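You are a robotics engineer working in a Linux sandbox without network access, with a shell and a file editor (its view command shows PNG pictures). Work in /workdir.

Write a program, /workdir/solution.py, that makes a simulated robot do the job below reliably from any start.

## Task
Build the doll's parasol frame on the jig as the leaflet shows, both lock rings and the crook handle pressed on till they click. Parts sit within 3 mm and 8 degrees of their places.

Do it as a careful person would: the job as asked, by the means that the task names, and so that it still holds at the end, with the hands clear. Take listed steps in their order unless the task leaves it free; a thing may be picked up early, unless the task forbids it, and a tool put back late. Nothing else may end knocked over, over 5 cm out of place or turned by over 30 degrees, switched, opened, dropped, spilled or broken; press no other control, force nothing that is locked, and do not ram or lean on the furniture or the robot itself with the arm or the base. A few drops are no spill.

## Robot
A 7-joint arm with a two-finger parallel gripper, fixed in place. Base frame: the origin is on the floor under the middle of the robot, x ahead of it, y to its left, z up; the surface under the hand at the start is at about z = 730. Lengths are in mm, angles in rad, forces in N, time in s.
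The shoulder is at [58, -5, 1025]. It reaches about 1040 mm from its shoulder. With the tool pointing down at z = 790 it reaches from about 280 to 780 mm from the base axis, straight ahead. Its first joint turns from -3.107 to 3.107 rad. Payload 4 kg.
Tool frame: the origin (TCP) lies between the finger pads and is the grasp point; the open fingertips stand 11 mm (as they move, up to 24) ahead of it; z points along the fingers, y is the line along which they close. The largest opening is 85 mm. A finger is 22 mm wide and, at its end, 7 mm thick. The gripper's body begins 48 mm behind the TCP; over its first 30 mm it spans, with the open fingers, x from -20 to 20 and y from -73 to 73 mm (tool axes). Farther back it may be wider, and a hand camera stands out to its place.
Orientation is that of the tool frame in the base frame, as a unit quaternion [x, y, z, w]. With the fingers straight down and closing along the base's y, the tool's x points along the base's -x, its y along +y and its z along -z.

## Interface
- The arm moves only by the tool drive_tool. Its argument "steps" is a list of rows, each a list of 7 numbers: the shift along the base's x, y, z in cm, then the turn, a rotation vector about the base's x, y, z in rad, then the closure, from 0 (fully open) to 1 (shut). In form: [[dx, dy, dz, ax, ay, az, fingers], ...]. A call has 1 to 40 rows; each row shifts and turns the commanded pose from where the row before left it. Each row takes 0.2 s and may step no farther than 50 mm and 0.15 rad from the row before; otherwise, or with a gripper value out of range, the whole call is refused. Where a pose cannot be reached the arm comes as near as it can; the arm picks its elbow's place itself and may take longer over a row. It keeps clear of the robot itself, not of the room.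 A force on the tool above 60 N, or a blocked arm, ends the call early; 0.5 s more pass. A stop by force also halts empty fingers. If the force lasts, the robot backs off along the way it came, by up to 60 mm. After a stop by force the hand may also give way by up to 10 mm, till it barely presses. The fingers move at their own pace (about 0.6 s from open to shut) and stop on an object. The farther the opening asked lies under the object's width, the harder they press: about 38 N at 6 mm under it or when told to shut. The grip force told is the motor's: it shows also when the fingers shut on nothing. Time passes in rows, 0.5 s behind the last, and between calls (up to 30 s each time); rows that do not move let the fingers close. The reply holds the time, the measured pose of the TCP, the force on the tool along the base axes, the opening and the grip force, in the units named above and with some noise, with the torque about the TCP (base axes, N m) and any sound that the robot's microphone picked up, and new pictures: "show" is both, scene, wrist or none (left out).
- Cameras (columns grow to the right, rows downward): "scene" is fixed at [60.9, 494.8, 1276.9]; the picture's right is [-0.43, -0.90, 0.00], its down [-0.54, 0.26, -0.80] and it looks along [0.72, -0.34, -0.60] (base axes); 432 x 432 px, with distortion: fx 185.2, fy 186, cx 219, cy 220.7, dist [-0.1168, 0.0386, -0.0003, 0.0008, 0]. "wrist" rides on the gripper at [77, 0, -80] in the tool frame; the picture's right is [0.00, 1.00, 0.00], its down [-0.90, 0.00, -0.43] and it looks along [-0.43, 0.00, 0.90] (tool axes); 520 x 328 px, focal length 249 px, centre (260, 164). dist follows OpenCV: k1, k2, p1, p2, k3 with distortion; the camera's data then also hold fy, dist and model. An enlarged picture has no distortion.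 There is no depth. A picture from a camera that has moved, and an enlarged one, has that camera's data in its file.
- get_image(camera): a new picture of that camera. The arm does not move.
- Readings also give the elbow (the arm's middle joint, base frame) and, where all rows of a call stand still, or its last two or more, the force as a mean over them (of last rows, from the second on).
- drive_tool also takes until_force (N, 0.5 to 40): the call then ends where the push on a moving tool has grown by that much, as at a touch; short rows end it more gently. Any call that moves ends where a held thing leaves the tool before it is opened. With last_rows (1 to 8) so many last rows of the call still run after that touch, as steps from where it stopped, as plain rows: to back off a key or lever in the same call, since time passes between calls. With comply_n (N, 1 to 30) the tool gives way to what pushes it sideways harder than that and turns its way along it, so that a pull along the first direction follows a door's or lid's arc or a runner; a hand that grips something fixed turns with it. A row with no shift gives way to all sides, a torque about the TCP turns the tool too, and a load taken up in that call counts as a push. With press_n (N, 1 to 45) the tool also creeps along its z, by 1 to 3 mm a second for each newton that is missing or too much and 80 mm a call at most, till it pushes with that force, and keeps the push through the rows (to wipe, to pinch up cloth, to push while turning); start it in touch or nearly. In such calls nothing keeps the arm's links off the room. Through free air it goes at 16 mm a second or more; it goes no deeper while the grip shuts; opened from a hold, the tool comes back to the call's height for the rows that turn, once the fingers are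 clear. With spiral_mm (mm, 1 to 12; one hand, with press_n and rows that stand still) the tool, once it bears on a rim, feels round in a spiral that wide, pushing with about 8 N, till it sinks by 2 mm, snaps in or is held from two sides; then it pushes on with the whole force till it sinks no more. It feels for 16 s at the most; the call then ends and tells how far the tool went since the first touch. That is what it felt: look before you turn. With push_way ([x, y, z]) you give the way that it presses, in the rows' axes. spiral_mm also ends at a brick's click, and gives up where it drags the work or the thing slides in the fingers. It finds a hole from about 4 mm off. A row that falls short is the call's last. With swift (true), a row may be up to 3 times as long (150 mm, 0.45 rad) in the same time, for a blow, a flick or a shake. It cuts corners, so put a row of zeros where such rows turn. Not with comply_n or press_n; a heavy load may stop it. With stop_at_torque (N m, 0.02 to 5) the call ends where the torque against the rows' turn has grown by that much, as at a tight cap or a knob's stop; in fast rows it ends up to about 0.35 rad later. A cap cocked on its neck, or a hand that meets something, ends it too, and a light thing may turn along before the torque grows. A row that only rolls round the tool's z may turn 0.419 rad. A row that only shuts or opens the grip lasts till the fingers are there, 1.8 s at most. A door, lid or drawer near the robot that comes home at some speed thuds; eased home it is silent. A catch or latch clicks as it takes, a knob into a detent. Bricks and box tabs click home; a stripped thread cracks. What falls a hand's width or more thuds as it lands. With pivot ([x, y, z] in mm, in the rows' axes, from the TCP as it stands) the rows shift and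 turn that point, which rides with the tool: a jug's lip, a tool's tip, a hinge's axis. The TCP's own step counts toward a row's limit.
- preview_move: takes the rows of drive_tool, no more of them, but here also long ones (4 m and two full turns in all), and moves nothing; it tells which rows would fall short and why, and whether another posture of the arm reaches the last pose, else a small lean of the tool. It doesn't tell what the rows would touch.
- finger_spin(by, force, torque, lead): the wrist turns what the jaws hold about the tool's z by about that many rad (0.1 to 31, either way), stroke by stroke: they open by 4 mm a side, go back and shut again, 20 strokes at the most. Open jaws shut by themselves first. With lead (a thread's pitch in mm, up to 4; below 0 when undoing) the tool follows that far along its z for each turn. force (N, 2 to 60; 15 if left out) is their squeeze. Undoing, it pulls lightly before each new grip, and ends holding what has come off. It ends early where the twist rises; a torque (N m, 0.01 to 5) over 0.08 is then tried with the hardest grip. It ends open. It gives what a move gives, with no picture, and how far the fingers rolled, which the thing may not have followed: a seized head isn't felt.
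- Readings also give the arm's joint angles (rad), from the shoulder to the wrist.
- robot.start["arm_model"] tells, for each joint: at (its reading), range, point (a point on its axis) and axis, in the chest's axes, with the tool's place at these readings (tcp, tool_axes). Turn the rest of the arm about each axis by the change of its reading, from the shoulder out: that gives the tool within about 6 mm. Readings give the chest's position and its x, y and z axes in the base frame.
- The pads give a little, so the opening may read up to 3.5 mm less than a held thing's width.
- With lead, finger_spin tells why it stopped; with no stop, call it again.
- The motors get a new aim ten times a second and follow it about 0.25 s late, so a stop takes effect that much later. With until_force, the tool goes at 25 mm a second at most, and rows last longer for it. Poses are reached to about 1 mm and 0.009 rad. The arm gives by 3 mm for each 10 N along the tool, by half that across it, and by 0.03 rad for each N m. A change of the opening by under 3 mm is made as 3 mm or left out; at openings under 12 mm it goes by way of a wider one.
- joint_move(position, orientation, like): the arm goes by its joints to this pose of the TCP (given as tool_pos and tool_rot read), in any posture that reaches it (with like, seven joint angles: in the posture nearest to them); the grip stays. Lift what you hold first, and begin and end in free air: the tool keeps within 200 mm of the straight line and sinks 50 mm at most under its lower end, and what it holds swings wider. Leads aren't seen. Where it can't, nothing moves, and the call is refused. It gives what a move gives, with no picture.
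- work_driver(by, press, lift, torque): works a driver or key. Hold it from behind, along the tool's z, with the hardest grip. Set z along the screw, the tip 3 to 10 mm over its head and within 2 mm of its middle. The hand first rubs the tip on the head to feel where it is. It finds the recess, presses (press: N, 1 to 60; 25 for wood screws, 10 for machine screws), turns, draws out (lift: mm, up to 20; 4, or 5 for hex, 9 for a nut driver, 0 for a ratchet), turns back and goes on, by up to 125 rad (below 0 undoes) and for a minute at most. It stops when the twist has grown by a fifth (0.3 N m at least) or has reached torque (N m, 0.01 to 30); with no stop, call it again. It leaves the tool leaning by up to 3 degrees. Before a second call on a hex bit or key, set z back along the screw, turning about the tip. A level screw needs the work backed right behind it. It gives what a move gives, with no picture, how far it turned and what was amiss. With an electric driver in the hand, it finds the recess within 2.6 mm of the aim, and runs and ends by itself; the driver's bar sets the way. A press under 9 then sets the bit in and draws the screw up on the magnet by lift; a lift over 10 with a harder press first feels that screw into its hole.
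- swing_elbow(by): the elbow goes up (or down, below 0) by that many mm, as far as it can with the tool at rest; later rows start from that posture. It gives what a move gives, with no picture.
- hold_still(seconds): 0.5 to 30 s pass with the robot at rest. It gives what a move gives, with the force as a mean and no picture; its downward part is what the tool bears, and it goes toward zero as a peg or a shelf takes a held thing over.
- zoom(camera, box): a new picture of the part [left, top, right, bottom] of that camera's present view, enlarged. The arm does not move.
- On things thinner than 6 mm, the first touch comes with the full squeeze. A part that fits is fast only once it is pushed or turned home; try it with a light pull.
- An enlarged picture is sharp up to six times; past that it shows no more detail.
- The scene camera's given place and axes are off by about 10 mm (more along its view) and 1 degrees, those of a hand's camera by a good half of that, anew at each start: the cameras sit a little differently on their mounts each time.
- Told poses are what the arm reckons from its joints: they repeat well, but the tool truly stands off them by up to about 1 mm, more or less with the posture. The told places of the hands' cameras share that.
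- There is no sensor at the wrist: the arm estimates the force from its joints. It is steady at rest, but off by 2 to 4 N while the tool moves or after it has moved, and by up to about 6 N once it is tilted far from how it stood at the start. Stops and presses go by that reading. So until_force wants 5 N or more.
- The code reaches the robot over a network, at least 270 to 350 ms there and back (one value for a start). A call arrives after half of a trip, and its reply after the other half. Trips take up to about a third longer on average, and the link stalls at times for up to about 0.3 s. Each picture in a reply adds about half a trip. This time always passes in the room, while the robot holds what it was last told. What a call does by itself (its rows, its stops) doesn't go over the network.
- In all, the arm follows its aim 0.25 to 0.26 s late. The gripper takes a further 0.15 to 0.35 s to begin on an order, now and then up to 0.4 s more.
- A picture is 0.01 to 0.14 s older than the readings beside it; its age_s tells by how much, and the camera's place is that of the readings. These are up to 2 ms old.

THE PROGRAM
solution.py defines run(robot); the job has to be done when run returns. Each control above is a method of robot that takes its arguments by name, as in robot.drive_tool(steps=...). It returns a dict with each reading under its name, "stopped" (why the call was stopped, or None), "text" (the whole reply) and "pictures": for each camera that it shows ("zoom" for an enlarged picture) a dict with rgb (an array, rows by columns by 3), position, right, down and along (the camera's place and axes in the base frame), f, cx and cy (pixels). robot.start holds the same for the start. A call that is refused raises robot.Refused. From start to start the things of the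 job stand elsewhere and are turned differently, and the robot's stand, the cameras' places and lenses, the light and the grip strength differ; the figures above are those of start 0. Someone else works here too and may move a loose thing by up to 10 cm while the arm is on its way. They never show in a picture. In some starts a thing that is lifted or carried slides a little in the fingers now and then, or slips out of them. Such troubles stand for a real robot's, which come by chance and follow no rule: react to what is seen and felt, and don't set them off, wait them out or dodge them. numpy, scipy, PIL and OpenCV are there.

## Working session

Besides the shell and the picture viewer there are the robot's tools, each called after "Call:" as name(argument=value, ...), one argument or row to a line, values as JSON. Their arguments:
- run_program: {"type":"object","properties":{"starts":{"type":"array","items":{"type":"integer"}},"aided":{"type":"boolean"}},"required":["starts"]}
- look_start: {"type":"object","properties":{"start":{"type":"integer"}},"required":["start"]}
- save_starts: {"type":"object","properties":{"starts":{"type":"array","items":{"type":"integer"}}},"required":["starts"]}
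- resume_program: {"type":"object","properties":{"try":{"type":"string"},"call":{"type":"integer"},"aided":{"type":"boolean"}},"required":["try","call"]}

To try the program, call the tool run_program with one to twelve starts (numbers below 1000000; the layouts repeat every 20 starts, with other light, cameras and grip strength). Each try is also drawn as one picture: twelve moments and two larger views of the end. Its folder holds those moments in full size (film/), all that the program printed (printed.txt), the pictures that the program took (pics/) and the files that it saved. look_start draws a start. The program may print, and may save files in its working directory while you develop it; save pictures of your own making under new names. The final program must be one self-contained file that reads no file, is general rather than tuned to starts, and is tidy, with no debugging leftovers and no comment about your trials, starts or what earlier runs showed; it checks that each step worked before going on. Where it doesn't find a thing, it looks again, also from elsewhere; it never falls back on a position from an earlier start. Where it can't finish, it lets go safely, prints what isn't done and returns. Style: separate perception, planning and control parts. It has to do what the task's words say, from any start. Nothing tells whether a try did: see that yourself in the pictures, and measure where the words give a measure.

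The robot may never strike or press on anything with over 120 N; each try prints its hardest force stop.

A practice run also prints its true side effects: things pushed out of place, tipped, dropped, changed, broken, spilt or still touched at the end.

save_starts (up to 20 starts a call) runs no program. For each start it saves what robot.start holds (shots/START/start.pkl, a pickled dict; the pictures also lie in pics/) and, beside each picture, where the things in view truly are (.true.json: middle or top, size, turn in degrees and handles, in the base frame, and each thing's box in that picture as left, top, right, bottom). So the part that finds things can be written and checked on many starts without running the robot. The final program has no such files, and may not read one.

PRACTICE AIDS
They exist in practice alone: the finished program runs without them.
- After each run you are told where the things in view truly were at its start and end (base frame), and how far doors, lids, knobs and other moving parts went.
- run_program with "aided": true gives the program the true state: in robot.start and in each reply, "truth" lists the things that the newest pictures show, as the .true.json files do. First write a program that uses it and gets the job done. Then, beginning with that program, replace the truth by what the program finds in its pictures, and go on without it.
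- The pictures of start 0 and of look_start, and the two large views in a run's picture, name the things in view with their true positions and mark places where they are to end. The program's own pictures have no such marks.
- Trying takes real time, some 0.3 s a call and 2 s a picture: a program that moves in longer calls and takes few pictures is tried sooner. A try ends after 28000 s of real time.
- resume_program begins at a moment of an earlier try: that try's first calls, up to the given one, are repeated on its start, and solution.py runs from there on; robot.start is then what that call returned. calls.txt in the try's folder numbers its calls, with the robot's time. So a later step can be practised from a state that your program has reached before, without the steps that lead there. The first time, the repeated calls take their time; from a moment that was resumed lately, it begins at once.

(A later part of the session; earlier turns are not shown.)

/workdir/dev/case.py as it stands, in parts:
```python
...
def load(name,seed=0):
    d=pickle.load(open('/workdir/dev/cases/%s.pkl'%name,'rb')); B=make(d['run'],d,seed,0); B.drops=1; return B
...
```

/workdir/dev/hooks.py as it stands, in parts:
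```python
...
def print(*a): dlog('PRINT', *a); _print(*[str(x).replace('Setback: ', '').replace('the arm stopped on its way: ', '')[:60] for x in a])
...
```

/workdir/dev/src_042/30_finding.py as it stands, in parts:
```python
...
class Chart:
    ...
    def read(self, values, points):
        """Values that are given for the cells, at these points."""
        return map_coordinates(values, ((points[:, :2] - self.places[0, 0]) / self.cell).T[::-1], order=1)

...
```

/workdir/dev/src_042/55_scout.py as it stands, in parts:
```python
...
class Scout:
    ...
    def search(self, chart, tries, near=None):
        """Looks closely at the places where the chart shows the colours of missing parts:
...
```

Call:
run_program(
  starts=[184,186,191,193,195,198,199],
  aided=true,
)

```text
start 184: the program ran to its end; ended at 1299 s after 525 calls; force stops 0; side effects: none; picture: runs/042_start184/film.png
truly, at the start (base frame, mm): short black notch middle [379.0, 105.0, 751.0], turned -1.0 degrees; yellow stop sleeve middle [499.0, 254.0, 753.0], turned -45.0 degrees; tall green runner middle [453.0, 26.0, 759.0], turned 12.0 degrees; gold tip cup middle [576.0, 49.0, 736.0], turned 81.0 degrees; red collar middle [548.0, 303.0, 751.0], turned -45.0 degrees; long bamboo rib middle [46.0, 734.0, 760.0], turned 56.0 degrees; red stretcher middle [-31.0, 619.0, 755.0], turned 56.0 degrees; long bamboo rib middle [75.0, 715.0, 760.0], turned 56.0 degrees; red stretcher middle [-3.0, 600.0, 755.0], turned 56.0 degrees; long bamboo rib middle [103.0, 696.0, 760.0], turned 56.0 degrees; red stretcher middle [25.0, 581.0, 755.0], turned 56.0 degrees; long bamboo rib middle [131.0, 677.0, 760.0], turned 56.0 degrees; red stretcher middle [53.0, 562.0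, 755.0], turned 56.0 degrees; long bamboo rib middle [159.0, 658.0, 760.0], turned 56.0 degrees; red stretcher middle [81.0, 543.0, 755.0], turned 56.0 degrees; long bamboo rib middle [187.0, 639.0, 760.0], turned 56.0 degrees
truly, at the end (base frame, mm): short black notch middle [306.0, 405.0, 776.0], turned 15.0 degrees; tall green runner middle [306.0, 405.0, 832.0], turned 76.0 degrees; gold tip cup middle [306.0, 405.0, 896.0], turned 121.0 degrees; red collar middle [305.0, 405.0, 908.0], turned -2.0 degrees; long bamboo rib middle [283.0, 318.0, 778.0], turned -105.0 degrees; red stretcher middle [293.0, 356.0, 801.0], turned -105.0 degrees; long bamboo rib middle [221.0, 381.0, 778.0], turned -165.0 degrees; red stretcher middle [257.0, 391.0, 801.0], turned -165.0 degrees; long bamboo rib middle [242.0, 467.0, 778.0], turned 135.0 degrees; red stretcher middle [269.0, 440.0, 801.0], turned 135.0 degrees; long bamboo rib middle [328.0, 490.0, 778.0], turned 75.0 degrees; red stretcher middle [318.0, 454.0, 801.0], turned 75.0 degrees; long bamboo rib middle [391.0, 428.0, 778.0], turned 15.0 degrees; red stretcher middle [354.0, 418.0, 801.0], turned 15.0 degrees; white lock ring middle [306.0, 405.0, 783.0], turned -29.0 degrees; white lock ring middle [306.0, 405.0, 829.0], turned -28.0 degrees
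stopped in row 21: the held thing left the tool; the command
stopped in row 8: the held thing left the tool; the commande
stopped in row 8: the held thing left the tool; the commande
stopped in row 6: the held thing left the tool; the commande
stopped in row 8: the held thing left the tool; the commande
The frame is built.

start 186: the program ran to its end; ended at 1212 s after 478 calls; force stops 0; side effects: none; picture: runs/042_start186/film.png
truly, at the start (base frame, mm): short black notch middle [767.0, -220.0, 748.0], turned 69.0 degrees; yellow stop sleeve middle [632.0, -123.0, 753.0], turned -90.0 degrees; tall green runner middle [429.0, -195.0, 758.0], turned -100.0 degrees; gold tip cup middle [483.0, -307.0, 736.0], turned -116.0 degrees; red collar middle [702.0, -123.0, 751.0], turned -90.0 degrees; long bamboo rib middle [661.0, 525.0, 760.0], turned -12.0 degrees; long bamboo rib middle [654.0, 492.0, 760.0], turned -12.0 degrees; long bamboo rib middle [647.0, 459.0, 760.0], turned -12.0 degrees; long bamboo rib middle [640.0, 425.0, 760.0], turned -12.0 degrees; long bamboo rib middle [633.0, 392.0, 760.0], turned -12.0 degrees; red stretcher middle [497.0, 420.0, 755.0], turned -12.0 degrees; long bamboo rib middle [626.0, 359.0, 760.0], turned -12.0 degrees; red stretcher middle [490.0, 387.0, 755.0], turned -12.0 degrees; white lock ring middle [562.0, -123.0, 752.0], turned -90.0 degrees; white lock ring middle [562.0, -207.0, 752.0], turned -90.0 degrees; crook handle middle [702.0, -215.0, 774.0], turned -90.0 degrees
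truly, at the end (base frame, mm): tall green runner middle [603.0, 121.0, 832.0], turned 150.0 degrees; gold tip cup middle [602.0, 120.0, 896.0], turned -70.0 degrees; red collar middle [603.0, 120.0, 908.0], turned -75.0 degrees; long bamboo rib middle [526.0, 76.0, 778.0], turned -150.0 degrees; red stretcher middle [559.0, 94.0, 801.0], turned -150.0 degrees; long bamboo rib middle [525.0, 165.0, 778.0], turned 150.0 degrees; red stretcher middle [559.0, 146.0, 801.0], turned 151.0 degrees; long bamboo rib middle [603.0, 207.0, 778.0], turned 90.0 degrees; red stretcher middle [603.0, 171.0, 801.0], turned 90.0 degrees; long bamboo rib middle [680.0, 166.0, 778.0], turned 30.0 degrees; red stretcher middle [646.0, 146.0, 801.0], turned 30.0 degrees; long bamboo rib middle [680.0, 76.0, 778.0], turned -30.0 degrees; red stretcher middle [647.0, 96.0, 801.0], turned -30.0 degrees; long bamboo rib middle [602.0, 31.0, 778.0], turned -90.0 degrees; white lock ring middle [603.0, 121.0, 783.0], turned -99.0 degrees; white lock ring middle [603.0, 121.0, 829.0], turned -30.0 degrees
the lock ring went home without a click
the lock ring went home without a click
The frame is built.

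start 191: the program ran to its end; ended at 1021 s after 411 calls; force stops 0; side effects: none; picture: runs/042_start191/film.png
truly, at the start (base frame, mm): short black notch middle [454.0, 74.0, 742.0], turned -135.0 degrees; yellow stop sleeve middle [499.0, 325.0, 753.0], turned -45.0 degrees; tall green runner middle [575.0, 176.0, 752.0], turned -115.0 degrees; gold tip cup middle [598.0, 247.0, 748.0], turned -150.0 degrees; red collar middle [548.0, 374.0, 751.0], turned -45.0 degrees; long bamboo rib middle [74.0, 822.0, 760.0], turned 37.0 degrees; red stretcher middle [-37.0, 739.0, 755.0], turned 37.0 degrees; long bamboo rib middle [94.0, 795.0, 760.0], turned 37.0 degrees; red stretcher middle [-17.0, 712.0, 755.0], turned 37.0 degrees; long bamboo rib middle [114.0, 768.0, 760.0], turned 37.0 degrees; red stretcher middle [3.0, 684.0, 755.0], turned 37.0 degrees; long bamboo rib middle [135.0, 740.0, 760.0], turned 37.0 degrees; red stretcher middle [24.0, 657.0, 755.0], turned 37.0 degrees; long bamboo rib middle [155.0, 713.0, 760.0], turned 37.0 degrees; red stretcher middle [44.0, 630.0, 755.0], turned 37.0 degrees; long bamboo rib middle [175.0, 686.0, 760.0], turned 37.0 degrees
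truly, at the end (base frame, mm): short black notch middle [305.0, 475.0, 776.0], turned -105.0 degrees; tall green runner middle [306.0, 475.0, 832.0], turned -45.0 degrees; gold tip cup middle [305.0, 475.0, 896.0], turned -119.0 degrees; red collar middle [306.0, 475.0, 908.0], turned -15.0 degrees; long bamboo rib middle [283.0, 389.0, 778.0], turned -105.0 degrees; red stretcher middle [292.0, 426.0, 801.0], turned -104.0 degrees; long bamboo rib middle [219.0, 453.0, 778.0], turned -165.0 degrees; red stretcher middle [257.0, 463.0, 801.0], turned -165.0 degrees; long bamboo rib middle [243.0, 537.0, 778.0], turned 135.0 degrees; red stretcher middle [270.0, 511.0, 801.0], turned 135.0 degrees; long bamboo rib middle [328.0, 561.0, 778.0], turned 75.0 degrees; red stretcher middle [318.0, 524.0, 801.0], turned 75.0 degrees; long bamboo rib middle [391.0, 499.0, 778.0], turned 15.0 degrees; red stretcher middle [354.0, 489.0, 801.0], turned 15.0 degrees; long bamboo rib middle [368.0, 413.0, 778.0], turned -45.0 degrees; white lock ring middle [305.0, 475.0, 783.0], turned -30.0 degrees
the runner isn't where it was
stopped in row 4: the held thing left the tool; the commande
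The frame is built.

start 193: the program ran to its end; ended at 901 s after 368 calls; force stops 0; side effects: none; picture: runs/042_start193/film.png
truly, at the start (base frame, mm): short black notch middle [442.0, -73.0, 754.0], turned -90.0 degrees; yellow stop sleeve middle [582.0, -73.0, 753.0], turned -90.0 degrees; tall green runner middle [555.0, -233.0, 752.0], turned -32.0 degrees; gold tip cup middle [675.0, -247.0, 736.0], turned -117.0 degrees; red collar middle [652.0, -73.0, 751.0], turned -90.0 degrees; long bamboo rib middle [587.0, 560.0, 760.0], turned -4.0 degrees; red stretcher middle [448.0, 570.0, 755.0], turned -4.0 degrees; long bamboo rib middle [584.0, 526.0, 760.0], turned -4.0 degrees; red stretcher middle [446.0, 536.0, 755.0], turned -4.0 degrees; long bamboo rib middle [582.0, 492.0, 760.0], turned -4.0 degrees; red stretcher middle [444.0, 503.0, 755.0], turned -4.0 degrees; long bamboo rib middle [579.0, 459.0, 760.0], turned -4.0 degrees; red stretcher middle [441.0, 469.0, 755.0], turned -4.0 degrees; long bamboo rib middle [577.0, 425.0, 760.0], turned -4.0 degrees; red stretcher middle [439.0, 435.0, 755.0], turned -4.0 degrees; long bamboo rib middle [574.0, 391.0, 760.0], turned -4.0 degrees
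truly, at the end (base frame, mm): short black notch middle [552.0, 170.0, 776.0], turned -90.0 degrees; tall green runner middle [552.0, 170.0, 832.0], turned 30.0 degrees; gold tip cup middle [552.0, 170.0, 896.0], turned -65.0 degrees; red collar middle [552.0, 170.0, 908.0], turned -75.0 degrees; long bamboo rib middle [476.0, 126.0, 778.0], turned -150.0 degrees; red stretcher middle [508.0, 145.0, 801.0], turned -150.0 degrees; long bamboo rib middle [476.0, 215.0, 778.0], turned 150.0 degrees; red stretcher middle [508.0, 195.0, 801.0], turned 150.0 degrees; long bamboo rib middle [552.0, 259.0, 778.0], turned 90.0 degrees; red stretcher middle [552.0, 220.0, 801.0], turned 90.0 degrees; long bamboo rib middle [629.0, 214.0, 778.0], turned 30.0 degrees; red stretcher middle [596.0, 195.0, 801.0], turned 30.0 degrees; long bamboo rib middle [629.0, 125.0, 778.0], turned -30.0 degrees; red stretcher middle [596.0, 144.0, 801.0], turned -30.0 degrees; long bamboo rib middle [552.0, 80.0, 778.0], turned -90.0 degrees; red stretcher middle [552.0, 119.0, 801.0], turned -90.0 degrees
the tip cup doesn't sit in the fingers as it should
The frame is built.

start 195: the program ran to its end; ended at 1018 s after 411 calls; force stops 0; side effects: none; picture: runs/042_start195/film.png
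truly, at the start (base frame, mm): short black notch middle [435.0, 190.0, 754.0], turned -45.0 degrees; yellow stop sleeve middle [534.0, 289.0, 753.0], turned -45.0 degrees; tall green runner middle [726.0, 250.0, 752.0], turned 38.0 degrees; gold tip cup middle [573.0, 72.0, 736.0], turned 130.0 degrees; red collar middle [583.0, 339.0, 751.0], turned -45.0 degrees; white lock ring middle [484.0, 240.0, 752.0], turned -45.0 degrees; white lock ring middle [544.0, 180.0, 752.0], turned -45.0 degrees; crook handle middle [648.0, 274.0, 774.0], turned -45.0 degrees; blue frame jig middle [341.0, 440.0, 830.0], turned -45.0 degrees; hub board middle [539.0, 235.0, 743.0], turned -45.0 degrees
truly, at the end (base frame, mm): short black notch middle [341.0, 440.0, 776.0], turned -45.0 degrees; tall green runner middle [341.0, 440.0, 832.0], turned 14.0 degrees; gold tip cup middle [341.0, 440.0, 896.0], turned -159.0 degrees; red collar middle [341.0, 440.0, 908.0], turned -30.0 degrees; long bamboo rib middle [317.0, 355.0, 778.0], turned -105.0 degrees; red stretcher middle [328.0, 391.0, 801.0], turned -105.0 degrees; long bamboo rib middle [256.0, 417.0, 778.0], turned -165.0 degrees; red stretcher middle [292.0, 427.0, 801.0], turned -165.0 degrees; long bamboo rib middle [278.0, 502.0, 778.0], turned 135.0 degrees; red stretcher middle [305.0, 475.0, 801.0], turned 135.0 degrees; long bamboo rib middle [363.0, 526.0, 778.0], turned 75.0 degrees; red stretcher middle [354.0, 489.0, 801.0], turned 76.0 degrees; long bamboo rib middle [426.0, 463.0, 778.0], turned 15.0 degrees; red stretcher middle [390.0, 453.0, 801.0], turned 16.0 degrees; long bamboo rib middle [403.0, 378.0, 778.0], turned -45.0 degrees; white lock ring middle [341.0, 440.0, 783.0], turned -45.0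 degrees
stopped in row 6: the held thing left the tool; the commande
The frame is built.

start 198: the program ran to its end; ended at 1129 s after 454 calls; force stops 0; side effects: none; picture: runs/042_start198/film.png
truly, at the start (base frame, mm): short black notch middle [492.0, -73.0, 754.0], turned -90.0 degrees; tall green runner middle [429.0, -160.0, 758.0], turned 47.0 degrees; gold tip cup middle [528.0, -276.0, 736.0], turned -96.0 degrees; long bamboo rib middle [615.0, 585.0, 760.0], turned 2.0 degrees; red stretcher middle [477.0, 580.0, 755.0], turned 2.0 degrees; long bamboo rib middle [616.0, 551.0, 760.0], turned 2.0 degrees; red stretcher middle [478.0, 546.0, 755.0], turned 2.0 degrees; long bamboo rib middle [618.0, 517.0, 760.0], turned 2.0 degrees; red stretcher middle [479.0, 512.0, 755.0], turned 2.0 degrees; long bamboo rib middle [619.0, 483.0, 760.0], turned 2.0 degrees; red stretcher middle [480.0, 478.0, 755.0], turned 2.0 degrees; long bamboo rib middle [620.0, 449.0, 760.0], turned 2.0 degrees; red stretcher middle [482.0, 444.0, 755.0], turned 2.0 degrees; long bamboo rib middle [621.0, 415.0, 760.0], turned 2.0 degrees; red stretcher middle [483.0, 410.0, 755.0], turned 2.0 degrees; white lock ring middle [562.0, -73.0, 752.0], turned -90.0 degrees
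truly, at the end (base frame, mm): tall green runner middle [602.0, 170.0, 832.0], turned -30.0 degrees; gold tip cup middle [603.0, 170.0, 896.0], turned -61.0 degrees; red collar middle [602.0, 170.0, 908.0], turned -75.0 degrees; long bamboo rib middle [525.0, 125.0, 778.0], turned -150.0 degrees; red stretcher middle [559.0, 145.0, 801.0], turned -150.0 degrees; long bamboo rib middle [525.0, 214.0, 778.0], turned 149.0 degrees; red stretcher middle [559.0, 195.0, 801.0], turned 150.0 degrees; long bamboo rib middle [602.0, 259.0, 778.0], turned 90.0 degrees; red stretcher middle [602.0, 220.0, 801.0], turned 90.0 degrees; long bamboo rib middle [679.0, 215.0, 778.0], turned 30.0 degrees; red stretcher middle [646.0, 195.0, 801.0], turned 30.0 degrees; long bamboo rib middle [679.0, 126.0, 778.0], turned -31.0 degrees; red stretcher middle [646.0, 145.0, 801.0], turned -30.0 degrees; long bamboo rib middle [602.0, 82.0, 778.0], turned -90.0 degrees; white lock ring middle [602.0, 170.0, 783.0], turned -74.0 degrees; white lock ring middle [602.0, 170.0, 829.0], turned -75.0 degrees
stopped in row 8: the held thing left the tool; the commande
stopped in row 7: the held thing left the tool; the commande
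The frame is built.

start 199: the program ran to its end; ended at 848 s after 364 calls; force stops 0; side effects: none; picture: runs/042_start199/film.png
truly, at the start (base frame, mm): short black notch middle [407.0, -197.0, 742.0], turned 103.0 degrees; yellow stop sleeve middle [582.0, -23.0, 753.0], turned -90.0 degrees; tall green runner middle [718.0, -61.0, 752.0], turned 25.0 degrees; gold tip cup middle [610.0, -190.0, 736.0], turned -172.0 degrees; red collar middle [652.0, -23.0, 751.0], turned -90.0 degrees; long bamboo rib middle [596.0, 610.0, 760.0], turned 5.0 degrees; red stretcher middle [458.0, 597.0, 755.0], turned 5.0 degrees; long bamboo rib middle [599.0, 576.0, 760.0], turned 5.0 degrees; red stretcher middle [461.0, 563.0, 755.0], turned 5.0 degrees; long bamboo rib middle [603.0, 543.0, 760.0], turned 5.0 degrees; red stretcher middle [464.0, 529.0, 755.0], turned 5.0 degrees; long bamboo rib middle [606.0, 509.0, 760.0], turned 5.0 degrees; red stretcher middle [468.0, 496.0, 755.0], turned 5.0 degrees; long bamboo rib middle [609.0, 475.0, 760.0], turned 5.0 degrees; red stretcher middle [471.0, 462.0, 755.0], turned 5.0 degrees; long bamboo rib middle [612.0, 441.0, 760.0], turned 5.0 degrees
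truly, at the end (base frame, mm): short black notch middle [552.0, 220.0, 776.0], turned 89.0 degrees; tall green runner middle [552.0, 220.0, 832.0], turned 91.0 degrees; gold tip cup middle [552.0, 220.0, 896.0], turned -146.0 degrees; red collar middle [552.0, 220.0, 908.0], turned -60.0 degrees; long bamboo rib middle [474.0, 176.0, 778.0], turned -150.0 degrees; red stretcher middle [508.0, 196.0, 801.0], turned -150.0 degrees; long bamboo rib middle [475.0, 264.0, 778.0], turned 150.0 degrees; red stretcher middle [509.0, 246.0, 801.0], turned 150.0 degrees; long bamboo rib middle [553.0, 309.0, 778.0], turned 90.0 degrees; red stretcher middle [552.0, 271.0, 801.0], turned 90.0 degrees; long bamboo rib middle [629.0, 264.0, 778.0], turned 30.0 degrees; red stretcher middle [596.0, 246.0, 801.0], turned 30.0 degrees; long bamboo rib middle [629.0, 176.0, 778.0], turned -30.0 degrees; red stretcher middle [596.0, 196.0, 801.0], turned -31.0 degrees; long bamboo rib middle [552.0, 132.0, 778.0], turned -90.0 degrees; white lock ring middle [552.0, 220.0, 783.0], turned -90.0 degrees
The frame is built.
```

```bash
cd /workdir; python3 dev/chk.py 042; python3 dev/repeats.py 042
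```

```text
042_start184 16/20 rib 1.7mm 0deg snaps 3 1299.2 The frame is built. {'slip': 5}
042_start186 19/20 rib 2.3mm 0deg snaps 3 1211.9 The frame is built. {'the lock ring went home without a click': 2}
042_start191 19/20 stretcher 1.7mm 1deg snaps 3 1020.9 The frame is built. {"the runner isn't where it was": 1, 'slip': 1}
042_start193 17/20 handle 331.6mm 4deg snaps 3 901.1 The frame is built. {"the tip cup doesn't sit in the fingers as it shoul": 1}
042_start195 20/20 handle 331.0mm 4deg snaps 3 1017.5 The frame is built. {'slip': 1}
042_start198 20/20 rib 4.7mm 0deg snaps 3 1128.5 The frame is built. {'slip': 2}
042_start199 20/20 handle 36.0mm 2deg snaps 3 848.4 The frame is built. 
042 184 27:27* 27:27* | 0{set1} 4{set1} 5{set2} 17{set1}
042 186 27:25 34:31 40:35 27:23 34:29 40:35 27:26* 27:26* | 7{set2 low+2 down4} 19{push1 low+1}
042 191 27:4* 27:23* | 9{set1} 11{set1 rechk1}
042 193 27:28* 27:24* | 17{set1}
042 195 27:26* 27:27* | 1{set1 down2}
042 198 27:22* 27:24* | 14{set1} 15{set1} 19{push1 low+1}
042 199 27:28* 27:22* | 
```

```bash
cd /workdir && awk '/========== 7/{f=1} /========== 8/{f=0} f' runs/042_start186/log.txt | grep -E "^>>|^<<|until_force|PRINT|in hand|!!|^fit.*sight|heard" | cut -c1-170; python3 - <<'E'
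import glob,pickle
last={}
for f in sorted(glob.glob('/workdir/runs/042_start186/v*.pkl'))[30:80]:
    d=pickle.load(open(f,'rb'))
    for t in d['truth'] or []:
        if ('ring' in t['name'] and t['centre'][1]>-100) or 'notch' in t['name']:
            k=(t['name'],); v=(t['centre'],t['yaw'],t['tilt'])
            if last.get(k)!=v: print(f[-8:],d['call'],t['name'],*v)
            last[k]=v
E
```

```text
>> advance ========== 7 lock ring
>> inspect 
>> track_jig 
>> take lock ring at [ 562. -124.  752.] up [0. 0. 1.] w 50.0 at [ 8.  0. 24.] z [-0.69 -0.   -0.72] cost 2.5 waycost 0.2
  #170 429.5s drive_tool9 up-5 {'until_force': 8.0} pos [ 561.  -130.4  773.1] F [ 1.1  1.  -1.7] w 61.9  
fit44 sight lockring 0.71 d [ 0.12  0.2  -0.59  0.23  0.08  0.  ] jig 0.80 d [-0.65  0.05 -0.08  0.    0.    0.  ]
    in hand off grip [ 0.12  0.2  -0.59  0.23  0.08  0.  ]
  #176 450.7s drive_tool38 up-5 {'until_force': 8.0} pos [602.9 113.5 805. ] F [0.1 1.1 7.2] w 49.9  
<< lower ended 1.9 False
  #177 453.5s drive_tool10 up-1 {'until_force': 27} pos [603.2 114.  800.6] F [-4.6 -1.7 24.7] w 49.9  
  #179 459.1s drive_tool14 up-1 {'until_force': 34} pos [603.1 113.7 799.8] F [-6.7 -2.4 30.6] w 50.4  
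  #181 465.3s drive_tool16 up-1 {'until_force': 40} pos [603.5 113.8 799.3] F [-7.  -3.4 34.7] w 50.4  
<< press ended 0.0 False
>> turn_over 
>> set_down 
fit45 sight lockring 0.83 d [ 1.27  0.15  0.38  0.03 -0.1  -0.  ] jig 0.00 d [0. 0. 0. 0. 0. 0.]
    in hand off grip [ 1.27  0.15  0.38  0.03 -0.1  -0.  ]
  #190 491.2s drive_tool8 up-5 {'until_force': 8.0} pos [ 494.4 -417.8  754.2] F [0.1 0.9 5.6] w 49.9  
<< lower ended 0.5 False
>> release at [ 500. -415.  730.] up [0. 0. 1.] tool z [ 0.6   0.35 -0.72]
>> take lock ring at [ 500. -415.  734.] up [0. 0. 1.] w 50.0 at [ 8.  0. 24.] z [-0.69 -0.   -0.72] cost 2.5 waycost 0.2
  #197 502.1s drive_tool9 up-5 {'until_force': 8.0} pos [ 492.4 -418.4  755.4] F [ 1.7 -0.5  2.5] w 61.9  
>> set_down 
fit47 sight lockring 0.76 d [-0.29  0.14 -1.22  0.24 -0.16  0.  ] jig 0.00 d [0. 0. 0. 0. 0. 0.]
    in hand off grip [-0.29  0.14 -1.22  0.24 -0.16  0.  ]
  #203 517.6s drive_tool10 up-5 {'until_force': 8.0} pos [ 485.3 -413.1  759. ] F [ 0.2 -2.5  9.4] w 49.9  
<< lower ended 0.8 False
>> release at [ 508. -427.  756.] up [ 0.97  0.   -0.22] tool z [ 0.74 -0.43 -0.52]
>> forget lock ring [ 505. -425.  755.]
>> identify lock ring [[505.0, -425.0, 755.0]]
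!! put: the lock ring went home without a click
PRINT Setback: the lock ring went home without a click
>> recover 
>> advance ========== 7 lock ring
>> inspect 
>> track_jig 
>> take lock ring at [ 488. -412.  735.] up [0.01 0.01 1.  ] w 50.0 at [ 8.  0. 24.] z [-0.69 -0.   -0.72] cost 2.5 waycost 0.5
  #222 577.8s drive_tool9 up-5 {'until_force': 8.0} pos [ 481.4 -413.6  755.5] F [ 0.8 -0.7  2.8] w 61.9  
fit60 sight lockring 0.68 d [ 0.34  0.18 -1.31 -0.12  0.18  0.  ] jig 0.80 d [-0.51 -0.   -0.17  0.    0.    0.  ]
    in hand off grip [ 0.34  0.18 -1.31 -0.12  0.18  0.  ]
  #228 602.6s drive_tool38 up-5 {'until_force': 8.0} pos [603.1 113.8 804.2] F [-1.5  2.   3.9] w 49.9  
<< lower ended 0.4 False
  #229 605.5s drive_tool10 up-1 {'until_force': 27} pos [603.  114.3 801.2] F [-6.9 -1.6 22.7] w 49.9  
  #231 611.1s drive_tool14 up-1 {'until_force': 34} pos [603.3 114.3 800.9] F [-10.   -2.8  29.1] w 49.9  
  #233 617.6s drive_tool17 up-1 {'until_force': 40} pos [603.3 114.  800. ] F [-9.2 -2.8 34.6] w 49.9  
<< press ended 0.0 False
>> turn_over 
>> set_down 
fit61 sight lockring 0.82 d [ 0.82  0.21 -1.27  0.04  0.45 -0.  ] jig 0.00 d [0. 0. 0. 0. 0. 0.]
    in hand off grip [ 0.82  0.21 -1.27  0.04  0.45 -0.  ]
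  #242 643.3s drive_tool10 up-5 {'until_force': 8.0} pos [ 493.9 -416.8  755.8] F [1.1 0.2 6.8] w 49.9  
<< lower ended 0.4 False
>> release at [ 500. -415.  730.] up [0. 0. 1.] tool z [ 0.6   0.34 -0.72]
>> take lock ring at [ 500. -415.  734.] up [0. 0. 1.] w 50.0 at [ 8.  0. 24.] z [-0.69 -0.   -0.72] cost 2.5 waycost 0.2
  #249 654.4s drive_tool9 up-5 {'until_force': 8.0} pos [ 492.6 -417.9  755.1] F [-0.6 -0.8  2.8] w 61.9  
>> set_down 
fit63 sight lockring 0.77 d [-0.31  0.25 -0.63 -0.03 -0.33  0.  ] jig 0.00 d [0. 0. 0. 0. 0. 0.]
    in hand off grip [-0.31  0.25 -0.63 -0.03 -0.33  0.  ]
  #255 669.6s drive_tool10 up-5 {'until_force': 8.0} pos [ 485.9 -413.3  759.2] F [-0.2 -0.5  7.5] w 49.9  
<< lower ended 0.8 False
>> release at [ 508. -427.  756.] up [ 0.97  0.   -0.22] tool z [ 0.74 -0.43 -0.52]
>> forget lock ring [ 505. -425.  755.]
>> identify lock ring [[505.0, -425.0, 755.0]]
!! put: the lock ring went home without a click
PRINT Setback: the lock ring went home without a click
>> recover 
>> advance ========== 7 lock ring
>> inspect 
>> track_jig 
>> take lock ring at [ 487. -415.  734.] up [0.   0.01 1.  ] w 50.0 at [ 8.  0. 24.] z [-0.69 -0.   -0.72] cost 2.5 waycost 0.4
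  #274 724.5s drive_tool9 up-5 {'until_force': 8.0} pos [ 489.9 -406.1  755.2] F [ 1.9 -0.4  2.5] w 61.9  
fit76 sight lockring 0.72 d [-0.1   0.26 -0.99  0.22  0.08 -0.  ] jig 0.75 d [-0.01  0.42  0.14  0.    0.    0.  ]
    in hand off grip [-0.1   0.26 -0.99  0.22  0.08 -0.  ]
  #280 749.9s drive_tool38 up-5 {'until_force': 8.0} pos [599.3 127.7 805. ] F [-2.1 -3.   8.7] w 49.6  
<< lower ended 1.3 False
  #281 752.8s drive_tool10 up-1 {'until_force': 27} pos [599.3 128.1 801.6] F [-7.  -3.  26.1] w 49.9  heard: snap
<< press ended 1.0 True
>> release at [602. 120. 778.] up [0. 0. 1.] tool z [ 0.36 -0.61 -0.71]
<< advance cpu 4.8
v031.pkl 91 short black notch [602.0, 120.0, 776.0] 150.0 0
v037.pkl 119 short black notch [602.0, 120.0, 776.0] 151.0 0
v049.pkl 174 white lock ring [602.0, 121.0, 941.0] -75.0 0
v050.pkl 188 short black notch [602.0, 120.0, 776.0] 149.0 0
v059.pkl 226 white lock ring [603.0, 121.0, 940.0] -155.0 180
v060.pkl 240 short black notch [602.0, 121.0, 776.0] 150.0 0
v069.pkl 278 white lock ring [603.0, 119.0, 940.0] -99.0 0
v070.pkl 286 short black notch [602.0, 120.0, 776.0] 150.0 0
v070.pkl 286 white lock ring [602.0, 120.0, 783.0] -100.0 0
v079.pkl 328 white lock ring [602.0, 120.0, 783.0] -99.0 0
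```

```bash
cd /workdir && python3 - <<'E'
import glob,pickle
for run in ('198',):
  for f in sorted(glob.glob('/workdir/runs/042_start%s/v*.pkl'%run))[-14:]:
    d=pickle.load(open(f,'rb'))
    print(f[-8:],[(t['name'].split()[-1],*map(int,t['centre']),int(t['yaw'])) for t in d['truth'] or [] if 'rib' in t['name'] or 'notch' in t['name']][:7]) if f[-5] in '05' else 0
E
```

```text
v105.pkl [('notch', 602, 170, 776, -87), ('rib', 525, 214, 778, 149), ('rib', 601, 258, 778, 90), ('rib', 679, 215, 778, 30), ('rib', 679, 126, 778, -31), ('rib', 602, 82, 778, -90)]
v110.pkl [('notch', 602, 170, 776, -87), ('rib', 525, 214, 778, 149), ('rib', 601, 258, 778, 90), ('rib', 679, 215, 778, 30), ('rib', 679, 126, 778, -31), ('rib', 602, 82, 778, -90)]
```

```bash
cd /workdir && python3 - <<'E'
import glob,re,pickle,numpy as np
rows=[]
for run in sorted(glob.glob('runs/0[234]*')):
    try: L=open(run+'/log.txt').read().split('\n')
    except: continue
    if int(run[5:8])<26: continue
    step=None
    for i,l in enumerate(L):
        m=re.search(r'========== (\d+)',l)
        if m: step=int(m.group(1))
        if l.startswith('    in hand off grip'): off=l.split('[')[1].split()[:3]
        if l.startswith('>> take lock'): grip=re.search(r'w 50.0 at (\[.*?\]) z (\[.*?\])',l); 
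        if l.startswith('<< lower') and step in(7,16) and "'until_force': 27" in L[i+1]:
            g=lambda s:[float(x) for x in re.search(r'pos \[(.*?)\] F \[(.*?)\] w ([\d.]+)',s).expand(r'\1 \2 \3').split()]
            a,b=g(L[i-1]),g(L[i+1])
            rows.append((step,float(l.split()[3]),a[5],round(a[2]-b[2],1),b[5],b[6],'snap' in L[i+1]+L[i+2],off,grip and grip.group(1),run[5:]))
for r in sorted(rows):
    if r[0]==7: print(*r)
E
```

```text
7 0.0 4.1 1.0 0.7 50.1 False ['-0.05', '-0.05', '-0.98'] [ 8.  0. 24.] 029_start18
7 0.2 4.2 2.3 -1.7 49.5 False ['0.04', '-0.04', '-0.91'] [ 8.  0. 24.] 030_start18
7 0.2 5.6 3.0 25.9 50.1 False ['0.14', '-0.08', '-0.86'] [ 8.  0. 24.] 027_start18
7 0.4 3.9 3.0 22.7 49.9 False ['0.34', '0.18', '-1.31'] [ 8.  0. 24.] 042_start186
7 0.4 4.3 3.2 24.0 50.1 False ['0.13', '-0.08', '-0.62'] [ 8.  0. 24.] 031_start18
7 0.9 5.8 1.8 -0.4 50.0 True ['0.46', '-0.24', '-0.44'] [ 8.  0. 24.] 032_start109
7 0.9 6.6 1.1 28.9 50.0 True ['0.33', '0.21', '-0.22'] [ 8.  0. 24.] 037_start139
7 0.9 8.9 1.6 33.3 49.9 True ['-0.03', '0.', '-0.33'] [ 8.  0. 24.] 039_start169
7 1.0 7.0 3.7 28.0 49.6 True ['0.01', '0.3', '-0.5'] [ 8.  0. 24.] 038_start140
7 1.1 3.2 4.4 21.4 49.6 True ['-0.08', '-0.11', '-0.61'] [ 5.  0. 25.] 026_start16
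7 1.1 4.8 3.2 25.1 49.7 True ['0.01', '0.09', '-0.34'] [ 8.  0. 24.] 026_start12
7 1.1 6.5 3.3 27.5 50.1 True ['0.09', '-0.11', '-0.87'] [ 8.  0. 24.] 031_start18
7 1.2 1.5 4.1 1.5 50.0 True ['0.24', '-0.44', '-0.2'] [ 8.  0. 24.] 032_start115
7 1.2 3.6 3.9 24.0 49.9 True ['0.37', '0.04', '-0.52'] [ 5.  0. 25.] 026_start19
7 1.2 3.8 1.3 2.2 50.0 True ['-0.26', '-0.41', '-0.8'] [ 5.  0. 25.] 026_start13
7 1.2 4.4 1.7 25.6 49.7 True ['-0.49', '0.19', '-1.02'] [ 8.  0. 24.] 027_start3
7 1.2 6.2 4.0 23.1 49.6 True ['0.1', '0.09', '-0.44'] [ 8.  0. 24.] 037_start127
7 1.2 6.6 1.3 28.7 50.0 True ['-0.36', '0.21', '-0.12'] [ 8.  0. 24.] 037_start126
7 1.2 6.9 5.4 23.8 50.0 True ['-0.36', '0.09', '-0.99'] [ 8.  0. 24.] 039_start177
7 1.2 8.4 1.4 2.8 49.9 True ['0.28', '-0.11', '0.81'] [ 8.  0. 24.] 032_start113
7 1.3 2.2 3.5 23.0 49.6 True ['-0.22', '-0.17', '-0.38'] [ 8.  0. 24.] 037_start133
7 1.3 4.3 0.9 3.5 50.0 True ['-0.4', '0.14', '-1.01'] [ 8.  0. 24.] 042_start191
7 1.3 6.9 2.8 24.6 49.6 True ['0.07', '0.24', '-0.86'] [ 8.  0. 24.] 037_start136
7 1.3 7.6 4.3 26.2 49.9 True ['0.49', '-0.07', '-0.61'] [ 8.  0. 24.] 042_start195
7 1.3 8.7 3.4 26.1 49.9 True ['-0.1', '0.26', '-0.99'] [ 8.  0. 24.] 042_start186
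7 1.4 2.1 1.1 1.6 49.5 True ['0.06', '0.19', '-0.9'] [ 8.  0. 24.] 027_start0
7 1.4 5.3 1.6 30.1 50.0 True ['0.05', '0.11', '-0.84'] [ 8.  0. 24.] 039_start165
7 1.4 6.1 3.9 27.0 49.6 True ['0.35', '0.26', '-0.36'] [ 8.  0. 24.] 032_start105
7 1.4 7.5 4.3 26.2 50.0 True ['-0.14', '0.07', '-0.5'] [ 8.  0. 24.] 038_start150
7 1.5 3.0 8.6 21.6 50.0 True ['-0.11', '0.14', '0.25'] [ 8.  0. 24.] 039_start174
7 1.5 4.6 3.7 25.3 49.9 True ['-0.2', '0.41', '0.21'] [ 8.  0. 24.] 027_start12
7 1.5 5.6 7.2 19.5 49.9 True ['-0.27', '0.07', '-0.52'] [ 8.  0. 24.] 037_start134
7 1.5 5.7 3.7 26.6 49.9 True ['0.13', '0.48', '-0.81'] [ 8.  0. 24.] 037_start130
7 1.5 5.9 2.3 28.4 49.6 True ['0.94', '-0.16', '-0.43'] [ 8.  0. 24.] 042_start199
7 1.5 6.1 1.4 27.3 50.1 True ['-0.12', '0.18', '0.23'] [ 8.  0. 24.] 037_start138
7 1.5 6.1 3.5 24.2 50.0 True ['0.17', '-0.24', '-0.39'] [ 8.  0. 24.] 038_start152
7 1.5 6.1 4.2 22.3 49.9 True ['-0.31', '0.09', '-0.37'] [ 8.  0. 24.] 042_start198
7 1.5 6.8 4.9 22.9 49.6 True ['-0.37', '0.17', '-0.24'] [ 8.  0. 24.] 037_start123
7 1.5 8.6 3.5 27.5 49.6 True ['-0.56', '0.23', '-0.89'] [ 8.  0. 24.] 042_start193
7 1.6 5.7 6.0 21.9 50.0 True ['0.14', '-0.07', '0.2'] [ 8.  0. 24.] 032_start102
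7 1.6 5.8 3.3 27.3 49.5 True ['-0.59', '-0.5', '-0.07'] [ 8.  0. 24.] 039_start162
7 1.6 5.8 7.8 21.5 50.0 True ['-0.35', '0.09', '-0.76'] [ 8.  0. 24.] 032_start114
7 1.6 6.5 5.3 26.5 50.0 True ['-0.14', '0.01', '-0.46'] [ 5.  0. 25.] 026_start14
7 1.6 8.3 5.0 23.9 50.0 True ['0.51', '-0.39', '0.08'] [ 8.  0. 24.] 038_start156
7 1.7 2.4 5.7 20.1 50.0 True ['-0.08', '0.1', '-0.43'] [ 8.  0. 24.] 027_start10
7 1.7 3.7 1.2 3.6 50.0 True ['-0.33', '0.29', '-0.49'] [ 8.  0. 24.] 032_start111
7 1.7 4.2 3.4 25.0 50.1 True ['-0.15', '0.03', '-0.66'] [ 8.  0. 24.] 028_start18
7 1.7 4.6 3.8 25.7 50.0 True ['0.02', '-0.21', '0.04'] [ 8.  0. 24.] 032_start101
7 1.7 5.4 4.1 23.1 49.6 True ['-0.53', '-0.16', '-0.91'] [ 8.  0. 24.] 039_start161
7 1.7 7.3 1.4 31.6 50.0 True ['-0.71', '-0.23', '-0.52'] [ 8.  0. 24.] 032_start106
7 1.8 2.0 5.0 28.2 50.1 True ['-0.75', '-0.28', '-0.36'] [ 8.  0. 24.] 032_start104
7 1.8 3.0 7.0 26.9 49.6 True ['-0.21', '0.26', '-0.38'] [ 8.  0. 24.] 042_start184
7 1.8 4.8 2.1 25.0 50.0 True ['-0.31', '-0.19', '-0.39'] [ 8.  0. 24.] 037_start132
7 1.8 5.7 5.3 25.5 50.0 True ['-0.31', '-0.', '-0.81'] [ 8.  0. 24.] 032_start117
7 1.8 6.7 1.6 28.7 49.9 True ['-0.89', '-0.12', '-0.75'] [ 8.  0. 24.] 038_start147
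7 1.8 7.6 1.4 29.3 49.6 True ['-0.81', '0.12', '-0.58'] [ 8.  0. 24.] 039_start163
7 1.9 5.6 6.0 22.8 49.7 True ['-0.21', '-0.13', '-0.16'] [ 8.  0. 24.] 027_start7
7 1.9 7.2 4.4 24.7 49.9 False ['0.12', '0.2', '-0.59'] [ 8.  0. 24.] 042_start186
7 2.0 7.2 3.9 27.8 50.0 True ['-0.13', '0.', '-0.44'] [ 8.  0. 24.] 038_start148
```

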